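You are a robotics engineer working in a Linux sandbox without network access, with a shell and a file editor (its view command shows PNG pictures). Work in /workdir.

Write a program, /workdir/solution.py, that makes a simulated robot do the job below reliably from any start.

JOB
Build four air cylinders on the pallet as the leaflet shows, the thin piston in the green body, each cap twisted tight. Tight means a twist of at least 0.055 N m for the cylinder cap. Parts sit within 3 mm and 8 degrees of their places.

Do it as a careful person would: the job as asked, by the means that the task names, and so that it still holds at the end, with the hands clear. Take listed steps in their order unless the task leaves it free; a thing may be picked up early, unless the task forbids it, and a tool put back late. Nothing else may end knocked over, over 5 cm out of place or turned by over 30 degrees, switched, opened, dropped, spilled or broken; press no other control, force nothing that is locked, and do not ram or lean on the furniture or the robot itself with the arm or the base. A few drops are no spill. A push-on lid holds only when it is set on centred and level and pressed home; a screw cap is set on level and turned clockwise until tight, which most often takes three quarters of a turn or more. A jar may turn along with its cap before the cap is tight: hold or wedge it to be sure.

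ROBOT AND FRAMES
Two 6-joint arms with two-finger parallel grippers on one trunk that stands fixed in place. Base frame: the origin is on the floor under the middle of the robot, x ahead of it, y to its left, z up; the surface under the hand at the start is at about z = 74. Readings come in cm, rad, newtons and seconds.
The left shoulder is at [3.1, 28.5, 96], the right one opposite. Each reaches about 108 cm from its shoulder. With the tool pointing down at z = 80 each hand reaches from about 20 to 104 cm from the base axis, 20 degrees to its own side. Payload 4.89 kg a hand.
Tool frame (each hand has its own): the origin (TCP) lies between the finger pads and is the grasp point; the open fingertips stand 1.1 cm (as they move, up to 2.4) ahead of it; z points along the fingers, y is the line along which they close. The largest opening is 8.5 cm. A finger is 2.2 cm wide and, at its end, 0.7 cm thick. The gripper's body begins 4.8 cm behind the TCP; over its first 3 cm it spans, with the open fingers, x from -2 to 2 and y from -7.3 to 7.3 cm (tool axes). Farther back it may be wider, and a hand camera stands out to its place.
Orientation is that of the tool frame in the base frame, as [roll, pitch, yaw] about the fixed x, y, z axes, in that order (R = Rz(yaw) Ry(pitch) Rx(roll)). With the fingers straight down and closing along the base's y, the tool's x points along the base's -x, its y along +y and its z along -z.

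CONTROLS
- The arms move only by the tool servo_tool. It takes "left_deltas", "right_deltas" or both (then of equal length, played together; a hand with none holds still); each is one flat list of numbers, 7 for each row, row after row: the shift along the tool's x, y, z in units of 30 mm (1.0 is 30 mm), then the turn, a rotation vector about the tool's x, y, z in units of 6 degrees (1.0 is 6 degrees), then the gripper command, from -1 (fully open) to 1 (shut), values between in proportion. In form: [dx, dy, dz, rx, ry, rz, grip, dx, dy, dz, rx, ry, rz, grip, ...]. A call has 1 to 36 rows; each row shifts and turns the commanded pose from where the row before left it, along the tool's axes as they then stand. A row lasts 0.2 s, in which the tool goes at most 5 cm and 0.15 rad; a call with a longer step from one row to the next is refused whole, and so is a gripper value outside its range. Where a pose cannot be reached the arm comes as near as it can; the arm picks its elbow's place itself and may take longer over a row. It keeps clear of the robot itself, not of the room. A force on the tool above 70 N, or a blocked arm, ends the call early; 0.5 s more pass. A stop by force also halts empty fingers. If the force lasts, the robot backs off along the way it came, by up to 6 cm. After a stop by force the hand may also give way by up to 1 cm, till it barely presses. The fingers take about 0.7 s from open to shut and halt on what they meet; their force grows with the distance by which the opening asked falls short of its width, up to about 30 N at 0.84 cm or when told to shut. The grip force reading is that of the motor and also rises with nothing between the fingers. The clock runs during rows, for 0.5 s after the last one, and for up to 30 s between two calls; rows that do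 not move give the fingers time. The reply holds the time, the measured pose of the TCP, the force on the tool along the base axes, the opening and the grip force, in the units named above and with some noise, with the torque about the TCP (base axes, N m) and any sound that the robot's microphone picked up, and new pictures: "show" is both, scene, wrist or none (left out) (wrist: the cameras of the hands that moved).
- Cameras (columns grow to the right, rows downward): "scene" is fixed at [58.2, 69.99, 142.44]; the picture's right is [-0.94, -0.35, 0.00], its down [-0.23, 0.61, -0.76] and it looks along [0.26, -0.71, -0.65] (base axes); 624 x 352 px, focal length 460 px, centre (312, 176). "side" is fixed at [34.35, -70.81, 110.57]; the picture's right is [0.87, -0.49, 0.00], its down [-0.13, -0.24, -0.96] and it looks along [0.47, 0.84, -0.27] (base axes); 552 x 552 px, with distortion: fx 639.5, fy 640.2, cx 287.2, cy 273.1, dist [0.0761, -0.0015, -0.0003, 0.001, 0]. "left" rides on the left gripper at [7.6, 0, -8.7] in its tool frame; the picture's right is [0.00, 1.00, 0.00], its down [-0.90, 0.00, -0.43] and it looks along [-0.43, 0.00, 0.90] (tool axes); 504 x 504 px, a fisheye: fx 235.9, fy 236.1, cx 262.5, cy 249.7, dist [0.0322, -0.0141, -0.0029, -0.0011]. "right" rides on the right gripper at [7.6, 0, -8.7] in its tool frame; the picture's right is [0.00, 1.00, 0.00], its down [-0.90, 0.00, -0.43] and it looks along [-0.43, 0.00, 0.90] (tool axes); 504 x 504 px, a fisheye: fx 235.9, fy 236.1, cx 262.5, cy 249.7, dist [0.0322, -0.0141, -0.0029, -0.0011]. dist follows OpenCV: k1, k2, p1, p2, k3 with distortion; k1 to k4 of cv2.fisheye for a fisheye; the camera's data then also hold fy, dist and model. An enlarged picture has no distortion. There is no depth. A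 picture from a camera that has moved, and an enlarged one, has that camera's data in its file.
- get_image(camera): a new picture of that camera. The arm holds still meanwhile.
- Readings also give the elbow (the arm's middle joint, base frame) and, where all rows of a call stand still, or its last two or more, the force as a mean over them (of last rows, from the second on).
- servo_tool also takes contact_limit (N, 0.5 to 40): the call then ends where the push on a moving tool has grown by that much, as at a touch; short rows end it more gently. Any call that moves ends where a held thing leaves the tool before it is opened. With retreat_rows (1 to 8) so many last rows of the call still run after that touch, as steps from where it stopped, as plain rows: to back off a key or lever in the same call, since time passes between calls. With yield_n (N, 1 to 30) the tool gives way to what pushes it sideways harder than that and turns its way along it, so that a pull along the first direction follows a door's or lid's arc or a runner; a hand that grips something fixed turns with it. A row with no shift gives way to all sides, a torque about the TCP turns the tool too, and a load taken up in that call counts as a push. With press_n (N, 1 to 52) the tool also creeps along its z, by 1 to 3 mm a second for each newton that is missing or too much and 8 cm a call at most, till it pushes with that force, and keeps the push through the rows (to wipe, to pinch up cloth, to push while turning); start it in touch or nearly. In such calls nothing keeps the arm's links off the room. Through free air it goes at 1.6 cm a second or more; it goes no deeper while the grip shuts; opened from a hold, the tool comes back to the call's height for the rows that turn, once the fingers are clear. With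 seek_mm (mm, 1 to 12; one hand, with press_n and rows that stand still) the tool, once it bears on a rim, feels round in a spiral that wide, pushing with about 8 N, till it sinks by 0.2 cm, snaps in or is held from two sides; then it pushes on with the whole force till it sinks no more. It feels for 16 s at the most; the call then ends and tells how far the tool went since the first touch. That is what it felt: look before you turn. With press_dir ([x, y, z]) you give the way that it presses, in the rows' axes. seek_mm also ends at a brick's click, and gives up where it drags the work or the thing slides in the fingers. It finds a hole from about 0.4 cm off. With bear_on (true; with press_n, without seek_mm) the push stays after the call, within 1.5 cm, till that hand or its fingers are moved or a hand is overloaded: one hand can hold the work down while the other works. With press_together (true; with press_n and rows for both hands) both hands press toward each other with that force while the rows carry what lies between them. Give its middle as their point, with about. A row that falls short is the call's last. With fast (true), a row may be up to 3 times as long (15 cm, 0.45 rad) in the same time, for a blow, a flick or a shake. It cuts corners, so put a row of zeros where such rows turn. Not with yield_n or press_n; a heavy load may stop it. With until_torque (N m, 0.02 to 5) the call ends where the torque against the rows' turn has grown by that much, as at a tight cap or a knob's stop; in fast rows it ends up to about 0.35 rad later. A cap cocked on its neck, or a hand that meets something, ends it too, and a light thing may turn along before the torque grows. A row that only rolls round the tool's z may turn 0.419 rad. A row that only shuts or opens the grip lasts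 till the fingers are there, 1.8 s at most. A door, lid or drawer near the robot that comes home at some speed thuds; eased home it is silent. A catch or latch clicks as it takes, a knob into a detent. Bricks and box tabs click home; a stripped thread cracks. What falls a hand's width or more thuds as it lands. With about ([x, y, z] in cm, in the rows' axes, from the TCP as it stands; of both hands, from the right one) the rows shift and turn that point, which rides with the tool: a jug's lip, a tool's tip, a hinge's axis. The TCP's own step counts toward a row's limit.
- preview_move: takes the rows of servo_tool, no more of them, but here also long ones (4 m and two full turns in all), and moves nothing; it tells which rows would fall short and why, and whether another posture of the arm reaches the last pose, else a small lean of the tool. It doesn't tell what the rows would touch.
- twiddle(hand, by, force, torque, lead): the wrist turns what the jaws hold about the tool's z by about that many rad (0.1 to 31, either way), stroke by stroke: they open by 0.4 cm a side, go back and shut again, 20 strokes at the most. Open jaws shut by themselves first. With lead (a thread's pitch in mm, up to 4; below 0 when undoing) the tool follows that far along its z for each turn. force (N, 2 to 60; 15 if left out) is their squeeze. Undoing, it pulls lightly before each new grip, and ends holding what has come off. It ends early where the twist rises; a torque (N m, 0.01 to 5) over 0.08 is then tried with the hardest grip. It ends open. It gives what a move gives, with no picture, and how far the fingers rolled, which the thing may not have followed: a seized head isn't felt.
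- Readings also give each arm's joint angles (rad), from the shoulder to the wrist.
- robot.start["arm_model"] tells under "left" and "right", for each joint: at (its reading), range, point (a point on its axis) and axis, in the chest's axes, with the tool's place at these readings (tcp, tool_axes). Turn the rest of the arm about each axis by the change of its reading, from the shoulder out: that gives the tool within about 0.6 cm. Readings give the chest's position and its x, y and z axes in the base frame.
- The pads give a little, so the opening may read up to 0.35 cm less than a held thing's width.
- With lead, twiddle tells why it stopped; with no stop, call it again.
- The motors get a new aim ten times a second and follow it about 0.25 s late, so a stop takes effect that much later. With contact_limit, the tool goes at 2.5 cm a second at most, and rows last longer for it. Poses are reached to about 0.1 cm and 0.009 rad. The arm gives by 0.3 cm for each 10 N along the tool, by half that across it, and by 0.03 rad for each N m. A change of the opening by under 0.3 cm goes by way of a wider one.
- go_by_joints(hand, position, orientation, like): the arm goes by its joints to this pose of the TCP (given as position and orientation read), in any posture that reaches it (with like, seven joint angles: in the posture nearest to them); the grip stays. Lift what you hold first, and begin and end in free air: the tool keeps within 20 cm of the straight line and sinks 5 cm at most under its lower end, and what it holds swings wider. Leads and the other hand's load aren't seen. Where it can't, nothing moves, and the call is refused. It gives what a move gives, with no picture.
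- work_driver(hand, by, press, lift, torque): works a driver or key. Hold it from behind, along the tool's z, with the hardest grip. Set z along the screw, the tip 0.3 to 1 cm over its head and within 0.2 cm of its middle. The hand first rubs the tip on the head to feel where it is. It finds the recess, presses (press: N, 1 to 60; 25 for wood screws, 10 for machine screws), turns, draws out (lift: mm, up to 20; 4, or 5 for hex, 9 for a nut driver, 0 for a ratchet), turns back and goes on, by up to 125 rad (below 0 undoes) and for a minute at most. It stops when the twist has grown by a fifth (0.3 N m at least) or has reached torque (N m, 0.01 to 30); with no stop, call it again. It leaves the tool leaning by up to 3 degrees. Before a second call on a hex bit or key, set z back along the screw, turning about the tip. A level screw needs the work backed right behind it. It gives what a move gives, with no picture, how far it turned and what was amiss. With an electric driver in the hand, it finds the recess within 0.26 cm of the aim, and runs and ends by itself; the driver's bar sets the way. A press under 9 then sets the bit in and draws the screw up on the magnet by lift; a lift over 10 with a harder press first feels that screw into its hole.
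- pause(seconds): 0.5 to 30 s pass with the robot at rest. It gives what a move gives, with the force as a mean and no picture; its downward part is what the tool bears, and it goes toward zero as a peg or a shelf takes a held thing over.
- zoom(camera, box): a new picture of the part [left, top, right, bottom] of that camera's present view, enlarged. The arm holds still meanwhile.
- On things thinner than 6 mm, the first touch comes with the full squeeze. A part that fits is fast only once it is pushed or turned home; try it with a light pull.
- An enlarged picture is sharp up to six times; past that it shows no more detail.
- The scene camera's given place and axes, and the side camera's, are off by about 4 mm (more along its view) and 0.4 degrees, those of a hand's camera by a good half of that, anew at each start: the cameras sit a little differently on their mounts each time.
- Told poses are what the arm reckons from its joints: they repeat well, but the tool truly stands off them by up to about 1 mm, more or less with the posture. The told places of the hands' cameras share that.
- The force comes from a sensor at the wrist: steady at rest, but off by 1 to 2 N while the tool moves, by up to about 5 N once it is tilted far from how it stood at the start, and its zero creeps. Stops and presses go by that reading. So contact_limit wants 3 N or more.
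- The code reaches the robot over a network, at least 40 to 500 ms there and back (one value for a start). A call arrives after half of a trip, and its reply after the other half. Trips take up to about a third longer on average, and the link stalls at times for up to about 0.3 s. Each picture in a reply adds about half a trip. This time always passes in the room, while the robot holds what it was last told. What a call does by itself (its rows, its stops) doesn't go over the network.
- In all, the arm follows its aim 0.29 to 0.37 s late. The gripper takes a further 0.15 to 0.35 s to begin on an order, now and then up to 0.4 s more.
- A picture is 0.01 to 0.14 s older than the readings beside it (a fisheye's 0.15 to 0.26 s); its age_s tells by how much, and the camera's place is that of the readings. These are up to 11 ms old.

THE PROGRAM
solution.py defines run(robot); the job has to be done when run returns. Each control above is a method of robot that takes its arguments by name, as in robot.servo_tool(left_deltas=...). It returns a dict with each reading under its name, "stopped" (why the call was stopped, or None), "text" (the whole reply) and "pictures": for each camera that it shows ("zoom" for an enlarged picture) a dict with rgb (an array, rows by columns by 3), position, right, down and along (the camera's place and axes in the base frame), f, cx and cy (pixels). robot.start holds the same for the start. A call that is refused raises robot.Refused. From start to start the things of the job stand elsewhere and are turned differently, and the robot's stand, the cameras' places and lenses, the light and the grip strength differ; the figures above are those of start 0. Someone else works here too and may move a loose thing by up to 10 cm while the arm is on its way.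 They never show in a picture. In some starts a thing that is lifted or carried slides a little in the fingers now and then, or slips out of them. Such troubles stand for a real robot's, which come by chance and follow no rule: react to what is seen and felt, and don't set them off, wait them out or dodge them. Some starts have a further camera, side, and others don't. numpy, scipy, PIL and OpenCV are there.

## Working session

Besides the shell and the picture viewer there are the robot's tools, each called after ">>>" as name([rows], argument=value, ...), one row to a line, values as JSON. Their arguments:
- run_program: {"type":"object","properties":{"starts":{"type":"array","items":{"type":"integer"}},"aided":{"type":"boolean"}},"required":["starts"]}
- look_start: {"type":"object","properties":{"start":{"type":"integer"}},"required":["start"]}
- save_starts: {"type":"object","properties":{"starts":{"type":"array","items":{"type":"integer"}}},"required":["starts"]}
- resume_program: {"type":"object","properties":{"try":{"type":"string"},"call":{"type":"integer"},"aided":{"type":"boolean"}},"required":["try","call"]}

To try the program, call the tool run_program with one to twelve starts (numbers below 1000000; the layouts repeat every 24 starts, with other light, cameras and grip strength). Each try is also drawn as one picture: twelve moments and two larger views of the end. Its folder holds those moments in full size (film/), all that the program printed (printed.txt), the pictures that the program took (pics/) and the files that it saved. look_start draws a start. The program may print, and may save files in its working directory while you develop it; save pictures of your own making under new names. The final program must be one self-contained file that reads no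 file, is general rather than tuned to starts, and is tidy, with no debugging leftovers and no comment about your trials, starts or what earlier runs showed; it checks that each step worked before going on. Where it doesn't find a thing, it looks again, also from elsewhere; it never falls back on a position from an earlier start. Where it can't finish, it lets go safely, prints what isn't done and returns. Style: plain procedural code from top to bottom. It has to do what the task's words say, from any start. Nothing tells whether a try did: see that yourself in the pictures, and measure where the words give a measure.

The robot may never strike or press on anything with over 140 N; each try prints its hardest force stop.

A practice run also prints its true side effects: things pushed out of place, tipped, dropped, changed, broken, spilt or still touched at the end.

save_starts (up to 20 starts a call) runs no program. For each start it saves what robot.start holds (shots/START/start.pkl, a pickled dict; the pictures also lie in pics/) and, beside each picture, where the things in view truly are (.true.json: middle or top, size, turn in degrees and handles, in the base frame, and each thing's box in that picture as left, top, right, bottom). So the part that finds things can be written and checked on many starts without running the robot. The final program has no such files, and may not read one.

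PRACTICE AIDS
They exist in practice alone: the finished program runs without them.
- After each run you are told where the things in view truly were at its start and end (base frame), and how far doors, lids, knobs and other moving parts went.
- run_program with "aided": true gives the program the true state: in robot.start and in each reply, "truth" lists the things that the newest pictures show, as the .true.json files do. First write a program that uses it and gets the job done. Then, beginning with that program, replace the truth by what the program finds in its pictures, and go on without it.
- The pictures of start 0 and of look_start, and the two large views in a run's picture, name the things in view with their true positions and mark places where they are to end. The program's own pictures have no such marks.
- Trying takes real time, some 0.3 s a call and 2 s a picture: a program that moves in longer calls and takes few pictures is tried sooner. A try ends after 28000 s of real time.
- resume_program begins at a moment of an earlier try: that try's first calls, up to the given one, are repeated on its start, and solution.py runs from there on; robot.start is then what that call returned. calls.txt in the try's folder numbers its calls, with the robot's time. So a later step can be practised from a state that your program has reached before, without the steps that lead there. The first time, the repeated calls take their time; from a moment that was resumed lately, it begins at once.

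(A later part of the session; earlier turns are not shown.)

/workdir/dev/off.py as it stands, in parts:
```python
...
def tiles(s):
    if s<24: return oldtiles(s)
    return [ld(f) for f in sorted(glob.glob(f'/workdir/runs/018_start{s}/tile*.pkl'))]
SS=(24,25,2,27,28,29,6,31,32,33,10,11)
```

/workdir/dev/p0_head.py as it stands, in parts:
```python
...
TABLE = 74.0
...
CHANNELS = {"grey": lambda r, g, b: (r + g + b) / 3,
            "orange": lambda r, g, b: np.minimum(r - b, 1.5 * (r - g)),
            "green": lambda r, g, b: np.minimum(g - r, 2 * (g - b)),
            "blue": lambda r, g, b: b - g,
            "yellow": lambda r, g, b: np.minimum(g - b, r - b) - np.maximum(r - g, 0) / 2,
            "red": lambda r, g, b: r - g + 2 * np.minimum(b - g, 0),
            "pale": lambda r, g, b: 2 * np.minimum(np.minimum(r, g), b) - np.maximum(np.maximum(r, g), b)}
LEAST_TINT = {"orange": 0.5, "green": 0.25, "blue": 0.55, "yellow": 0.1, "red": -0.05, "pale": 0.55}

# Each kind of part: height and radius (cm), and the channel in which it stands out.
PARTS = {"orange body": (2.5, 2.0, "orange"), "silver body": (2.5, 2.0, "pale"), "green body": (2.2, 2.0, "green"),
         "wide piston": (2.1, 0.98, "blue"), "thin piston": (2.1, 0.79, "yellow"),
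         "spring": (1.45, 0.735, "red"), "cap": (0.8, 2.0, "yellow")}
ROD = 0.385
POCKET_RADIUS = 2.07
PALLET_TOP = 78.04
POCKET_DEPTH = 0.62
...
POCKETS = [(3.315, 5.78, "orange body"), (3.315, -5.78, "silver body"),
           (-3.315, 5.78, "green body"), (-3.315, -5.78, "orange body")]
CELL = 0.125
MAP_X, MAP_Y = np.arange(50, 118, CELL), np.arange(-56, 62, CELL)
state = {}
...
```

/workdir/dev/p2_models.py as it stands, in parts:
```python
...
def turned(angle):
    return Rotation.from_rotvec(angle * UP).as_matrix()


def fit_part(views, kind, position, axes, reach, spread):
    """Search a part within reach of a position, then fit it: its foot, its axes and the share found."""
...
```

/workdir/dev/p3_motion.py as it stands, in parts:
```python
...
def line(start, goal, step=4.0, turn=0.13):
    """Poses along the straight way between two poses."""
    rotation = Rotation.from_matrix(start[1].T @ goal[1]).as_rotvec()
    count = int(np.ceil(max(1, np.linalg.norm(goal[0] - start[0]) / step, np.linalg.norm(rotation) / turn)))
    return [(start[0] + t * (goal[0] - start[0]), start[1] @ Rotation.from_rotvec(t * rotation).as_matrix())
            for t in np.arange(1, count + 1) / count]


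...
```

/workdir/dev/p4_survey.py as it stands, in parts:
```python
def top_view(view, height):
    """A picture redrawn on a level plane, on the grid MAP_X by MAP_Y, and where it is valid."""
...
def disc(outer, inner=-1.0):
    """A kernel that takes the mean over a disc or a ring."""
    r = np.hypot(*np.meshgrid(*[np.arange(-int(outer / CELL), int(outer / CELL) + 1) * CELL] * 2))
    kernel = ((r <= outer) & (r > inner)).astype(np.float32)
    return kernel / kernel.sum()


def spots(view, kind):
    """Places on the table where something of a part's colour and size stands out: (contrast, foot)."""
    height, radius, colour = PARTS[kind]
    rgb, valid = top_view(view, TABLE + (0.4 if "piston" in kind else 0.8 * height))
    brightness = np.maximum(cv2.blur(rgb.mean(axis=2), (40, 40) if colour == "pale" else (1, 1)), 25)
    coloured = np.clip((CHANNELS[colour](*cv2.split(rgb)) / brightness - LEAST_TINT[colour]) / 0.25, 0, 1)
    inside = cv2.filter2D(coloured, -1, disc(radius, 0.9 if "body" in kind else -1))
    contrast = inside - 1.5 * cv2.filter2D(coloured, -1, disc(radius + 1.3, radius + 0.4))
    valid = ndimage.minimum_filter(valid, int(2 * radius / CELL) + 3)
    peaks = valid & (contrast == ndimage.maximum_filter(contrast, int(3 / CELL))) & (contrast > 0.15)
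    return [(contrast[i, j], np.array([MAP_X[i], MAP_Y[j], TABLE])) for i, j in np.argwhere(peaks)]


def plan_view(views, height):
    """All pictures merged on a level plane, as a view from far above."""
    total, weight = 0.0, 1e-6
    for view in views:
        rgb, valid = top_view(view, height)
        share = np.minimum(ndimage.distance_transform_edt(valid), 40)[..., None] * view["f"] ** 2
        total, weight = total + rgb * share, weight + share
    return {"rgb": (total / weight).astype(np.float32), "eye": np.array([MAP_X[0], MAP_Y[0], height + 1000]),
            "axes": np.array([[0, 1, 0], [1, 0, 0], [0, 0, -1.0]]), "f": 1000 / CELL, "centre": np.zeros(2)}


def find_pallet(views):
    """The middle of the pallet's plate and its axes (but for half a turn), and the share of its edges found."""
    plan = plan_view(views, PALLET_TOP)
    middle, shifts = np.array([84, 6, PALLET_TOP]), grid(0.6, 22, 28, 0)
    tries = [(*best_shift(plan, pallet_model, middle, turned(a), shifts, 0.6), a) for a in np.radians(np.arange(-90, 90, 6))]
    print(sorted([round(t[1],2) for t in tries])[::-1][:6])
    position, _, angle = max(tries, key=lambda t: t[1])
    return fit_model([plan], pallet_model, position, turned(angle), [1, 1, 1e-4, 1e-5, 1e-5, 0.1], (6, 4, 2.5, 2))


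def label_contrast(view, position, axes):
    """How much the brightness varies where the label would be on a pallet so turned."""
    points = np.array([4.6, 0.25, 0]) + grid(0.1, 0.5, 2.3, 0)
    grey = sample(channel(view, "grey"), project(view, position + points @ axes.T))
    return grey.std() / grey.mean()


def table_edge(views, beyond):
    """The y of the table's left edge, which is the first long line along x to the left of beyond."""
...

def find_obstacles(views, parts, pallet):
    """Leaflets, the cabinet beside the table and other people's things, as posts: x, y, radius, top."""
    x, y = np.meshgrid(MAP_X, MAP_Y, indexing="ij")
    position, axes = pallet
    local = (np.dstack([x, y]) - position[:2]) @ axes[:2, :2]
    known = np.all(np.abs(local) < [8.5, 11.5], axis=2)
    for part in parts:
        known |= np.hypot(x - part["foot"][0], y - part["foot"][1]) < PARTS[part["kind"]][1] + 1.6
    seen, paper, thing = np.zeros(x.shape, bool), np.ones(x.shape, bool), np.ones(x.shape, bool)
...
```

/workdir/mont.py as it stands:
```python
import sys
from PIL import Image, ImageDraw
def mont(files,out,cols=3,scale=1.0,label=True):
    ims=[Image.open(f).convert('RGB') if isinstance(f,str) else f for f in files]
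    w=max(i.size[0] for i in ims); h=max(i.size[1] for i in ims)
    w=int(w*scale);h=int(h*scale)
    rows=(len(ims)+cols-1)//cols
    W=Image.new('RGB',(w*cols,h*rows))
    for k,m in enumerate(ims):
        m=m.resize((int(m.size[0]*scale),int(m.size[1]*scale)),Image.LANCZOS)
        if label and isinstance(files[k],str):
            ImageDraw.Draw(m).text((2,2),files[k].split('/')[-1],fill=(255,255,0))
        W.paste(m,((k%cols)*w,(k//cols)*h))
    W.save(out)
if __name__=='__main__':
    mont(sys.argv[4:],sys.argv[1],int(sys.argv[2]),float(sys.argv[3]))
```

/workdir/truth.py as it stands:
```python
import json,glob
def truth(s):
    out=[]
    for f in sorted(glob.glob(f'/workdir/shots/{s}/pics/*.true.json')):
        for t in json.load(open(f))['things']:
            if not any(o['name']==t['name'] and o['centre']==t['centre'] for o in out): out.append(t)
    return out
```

```bash
cd /workdir/dev; python3 - <<'E'
s=open('p4_survey.py').read()
a=s.index('def spots('); b=s.index('def plan_view(')
s=s[:a]+'''def spots(view, kind):
    """Places on the table where something of a part's colour and size stands out: (contrast, foot)."""
    height, radius, colour = PARTS[kind]
    rgb, valid = top_view(view, TABLE + (0.4 if "piston" in kind else 0.8 * height))
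    brightness = np.maximum(rgb.mean(axis=2), 25)
    if colour == "pale":
        tint = ndimage.gaussian_gradient_magnitude(np.log(brightness), 0.8) * 2.5
    else:
        tint = CHANNELS[colour](*cv2.split(rgb)) / brightness
    coloured = np.clip((tint - LEAST_TINT[colour]) / 0.25, 0, 1)
    inside = cv2.filter2D(coloured, -1, disc(radius, 0.9 if "body" in kind else -1))
    contrast = inside - 1.5 * cv2.filter2D(coloured, -1, disc(radius + 1.3, radius + 0.4))
    valid = ndimage.minimum_filter(valid, int(2 * radius / CELL) + 3)
    peaks = valid & (contrast == ndimage.maximum_filter(contrast, int(3 / CELL))) & (contrast > 0.15)
    return [(contrast[i, j], np.array([MAP_X[i], MAP_Y[j], TABLE])) for i, j in np.argwhere(peaks)]


def find_parts(views, kind, known):
    """The parts of a kind that stand on the table apart from the known ones, the surest first."""
    found = []
    for contrast, foot, view in sorted([(*s, v) for v in views for s in spots(v, kind)], key=lambda s: -s[0]):
        near = [p for p in known + found if np.linalg.norm(p["foot"] - foot) < PARTS[p["kind"]][1] + 0.9]
        if near or np.hypot(*(state["leaflets"][:, :2] - foot[:2]).T).min() < 1 or on_pallet(foot, 0):
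            continue
        foot, _, share = fit_part([view], kind, foot, np.eye(3), 0.6, UPRIGHT)
        if share > (0.3 if kind == "spring" else 0.6):
            found.append({"kind": kind, "foot": foot, "score": share + contrast})
    return sorted(found, key=lambda p: -p["score"])


def on_pallet(points, margin):
    position, axes = state["pallet"]
    return np.all(np.abs((points[..., :2] - position[:2]) @ axes[:2, :2]) < np.add([6.1, 8.8], margin), axis=-1)


'''+s[b:]
s=s.replace("    print(sorted([round(t[1],2) for t in tries])[::-1][:6])\n","")
a=s.index('def find_obstacles(')
s=s[:a]+'''def as_posts(top):
    """A map of heights as upright posts 1 cm apart: x, y, radius, top."""
    top = ndimage.maximum_filter(top, 5)[2::8, 2::8]
    i, j = np.nonzero(top > 0)
    return np.column_stack([MAP_X[2::8][i], MAP_Y[2::8][j], np.full(len(i), 0.55), top[i, j]])


def find_leaflets(views):
    """The leaflets, which lean back from where warm paper begins behind the pallet, as posts."""
    middle = state["pallet"][0]
    rgb = plan_view(views, TABLE)["rgb"] + 5
    warmth = cv2.blur(np.log(rgb[..., 0] / rgb[..., 2]), (5, 3))
    rise = np.roll(warmth, -4, axis=0) - np.roll(warmth, 4, axis=0)
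    edge = (rise > 0.14) & (rise < 0.6) & (np.abs(MAP_X - middle[0] - 12) < 5)[:, None]
    edge = ndimage.binary_opening(edge, np.ones((2, 40)))
    starts = np.where(edge.any(axis=0), MAP_X[np.argmax(edge, axis=0)] + 0.3, np.inf)
    behind = np.abs(MAP_Y - middle[1]) < 14
    starts[behind] = np.minimum(starts[behind], min(starts[np.abs(MAP_Y - middle[1]) < 20].min(), middle[0] + 10))
    depth = MAP_X[:, None] - np.where(starts < ndimage.minimum_filter(starts, 160) + 2.5, starts, np.inf)
    return as_posts(np.where((depth > 0.3) & (depth < 17), np.minimum(TABLE + 1.96 * depth, 100.5), 0))


def find_others(views, parts):
    """The cabinet beside the table and the things of the next workplace, as posts."""
    points = np.dstack(np.meshgrid(MAP_X, MAP_Y, indexing="ij"))
    middle = state["pallet"][0]
    thing, seen = np.all(points < [middle[0] + 8, middle[1] - 12], axis=2), False
    for part in parts:
        thing &= np.linalg.norm(points - part["foot"][:2], axis=2) > PARTS[part["kind"]][1] + 1.0
    for view in views:
        rgb, valid = top_view(view, TABLE)
        shade = np.log(rgb + 5)
        ground = ndimage.median_filter(shade[::8, ::8], (13, 13, 1)).repeat(8, axis=0).repeat(8, axis=1)
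        tape = ndimage.maximum_filter(CHANNELS["yellow"](*cv2.split(rgb)) > 0.3 * rgb.mean(axis=2), 7)
        thing &= ndimage.grey_closing((np.abs(shade - ground).max(axis=2) > 0.2) & ~tape, 13) | ~valid
        seen = seen | valid
    top = np.where(ndimage.grey_opening(thing & seen & (points[..., 0] > 62), 6), TABLE + 8.3, 0)
    edge = table_edge(views, max([middle[1] + 12] + [p["foot"][1] + 2.5 for p in parts]))
    return as_posts(np.where(np.abs(points[..., 1] - edge - 12.8) < 9, 90.7, top))
'''
open('p4_survey.py','w').write(s)
s=open('p0_head.py').read()
s=s.replace('"blue": 0.55','"blue": 0.38').replace('"pale": 0.55}','"pale": 0.1}')
s=s.replace('ROD = 0.385\n','ROD = 0.385\nUPRIGHT = (1, 1, 0.01, 1e-4, 1e-4)\n')
s=s.replace('''"silver body": (2.5, 2.0, "pale"), "green body": (2.2, 2.0, "green"),
         "wide piston": (2.1, 0.98, "blue"), "thin piston": (2.1, 0.79, "yellow"),
         "spring": (1.45, 0.735, "red"), "cap": (0.8, 2.0, "yellow")}''','''"green body": (2.2, 2.0, "green"), "cap": (0.8, 2.0, "yellow"),
         "silver body": (2.5, 2.0, "pale"), "wide piston": (2.1, 0.98, "blue"), "thin piston": (2.1, 0.79, "yellow"),
         "spring": (1.45, 0.735, "red")}''')
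open('p0_head.py','w').write(s)
E
cat > t8.py <<'E'
from off import *
import time
NEED={'orange body':2,'silver body':1,'green body':1,'wide piston':3,'thin piston':1,'spring':4,'cap':4}
def showposts(V,posts,parts,pal):
    im=plan_view(V,TABLE)['rgb'].astype(np.uint8).copy(); px=lambda p:(int((p[1]-MAP_Y[0])/CELL),int((p[0]-MAP_X[0])/CELL))
    for p in posts: cv2.circle(im,px(p),2,(255,int(255*(p[3]-74)/27),0),-1)
    for p in parts: cv2.circle(im,px(p['foot']),int(PARTS[p['kind']][1]/CELL)+4,(255,0,255),2)
    for x,y,_ in POCKETS: cv2.circle(im,px(pal[0]+pal[1]@[x,y,0]),3,(0,255,0),-1)
    cv2.line(im,px(pal[0]),px(pal[0]+pal[1][:,0]*4),(0,255,0),2)
    return Image.fromarray(im[::-1,::-1])
def one(s):
    V=tiles(s); T=truth(s%24); t0=time.time()
    p,R,q=find_pallet(V); pv=plan_view(V,PALLET_TOP); c=[label_contrast(pv,p,R),label_contrast(pv,p,R@turned(np.pi))]
    if c[1]>c[0]: R=R@turned(np.pi)
    t=[t for t in T if 'pallet' in t['name']][0]
    out='%d pal %s %.1f q%.2f lab %.2f %.2f %.0fs|'%(s,(p[:2]-t['centre'][:2]).round(2),(np.degrees(np.arctan2(R[1,0],R[0,0]))-t['yaw']+180)%360-180,q,*c,time.time()-t0)
    state['pallet']=(p,R); state['leaflets']=find_leaflets(V); parts=[]
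    for kind in PARTS:
        f=find_parts(V,kind,parts); parts+=f[:NEED[kind]]
        out+=' %s %s%s'%(kind[:4],','.join('%.0f'%(100*x['score']) for x in f[:NEED[kind]]),'(X%.0f)'%(100*f[NEED[kind]]['score']) if len(f)>NEED[kind] else ' MISSING' if len(f)<NEED[kind] else '')
    posts=np.vstack([state['leaflets'],find_others(V,parts)])
    return out+' %.0fs'%(time.time()-t0),showposts(V,posts,parts,(p,R))
if __name__=='__main__':
    from multiprocessing import Pool
    r=Pool(2).map(one,SS)
    for l,_ in r: print(l)
    mont([i for _,i in r],'/tmp/m.png',3,.66)
E
time python3 t8.py
```

```text
24 pal [-0.07  0.05] -0.3 q0.98 lab 0.22 0.01 3s| oran 192,184 gree 188 cap 196,195,187,180 silv 155 wide 195,161,159 thin 166 spri 123,119,114,113 15s
25 pal [-0.08 -0.15] 0.3 q0.99 lab 0.24 0.02 3s| oran 191,188 gree 191 cap 198,198,170,167 silv 165 wide 175,175,151 thin 198 spri 128,121,115,113 16s
2 pal [ 0.05 -0.02] 0.2 q1.00 lab 0.27 0.03 4s| oran 183,183 gree 192 cap 198,198,197,162 silv 157 wide 198,196,176 thin 197(X105) spri 115,111,106,99 26s
27 pal [0.06 0.08] 0.2 q0.97 lab 0.26 0.01 3s| oran 188,187 gree 183 cap 198,196,181,176 silv 165 wide 176,165,162 thin 189(X97) spri 127,120,116,114 11s
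28 pal [0.09 0.  ] -0.1 q0.95 lab 0.01 0.27 3s| oran 194,192 gree 193 cap 199,198,181,162 silv 162 wide 184,173,159 thin 165 spri 126,120,119,108 10s
29 pal [-0.05 -0.04] 0.2 q0.96 lab 0.31 0.01 3s| oran 194,193 gree 184 cap 198,197,195,180 silv 166 wide 200,200,168 thin 195 spri 122,119,119,104 17s
6 pal [-0.13  0.09] 0.5 q1.00 lab 0.28 0.02 3s| oran 193,191 gree 193 cap 199,198,196,181 silv 176 wide 195,176,164 thin 197(X122) spri 115,114,104,99 18s
31 pal [-0.04  0.01] -0.2 q0.96 lab 0.29 0.01 3s| oran 193,190 gree 191 cap 198,196,192,180 silv 170 wide 198,182,177 thin 196(X99) spri 123,121,111,92 25s
32 pal [-0.11  0.06] 0.4 q0.94 lab 0.26 0.01 3s| oran 194,191 gree 191 cap 199,198,197,197 silv 160 wide 185,179,168 thin 199 spri 118,114,112,105 17s
33 pal [0.02 0.12] 0.2 q0.96 lab 0.30 0.01 3s| oran 192,190 gree 191 cap 198,197,196,195 silv 176 wide 196,182,172 thin 198 spri 114,112,111,106 21s
10 pal [0.02 0.  ] -0.2 q0.95 lab 0.01 0.25 3s| oran 193,171 gree 191 cap 198,197,197,195 silv 167 wide 188,170,168 thin 197 spri 130,117,111,103 16s
11 pal [-0.05 -0.01] -0.1 q0.84 lab 0.27 0.01 3s| oran 193,191 gree 188 cap 198,198,197,169 silv 169 wide 194,185,181 thin 196 spri 124,116,106,91 21s
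real	2m0.371s
user	3m32.815s
sys	0m2.823s
```

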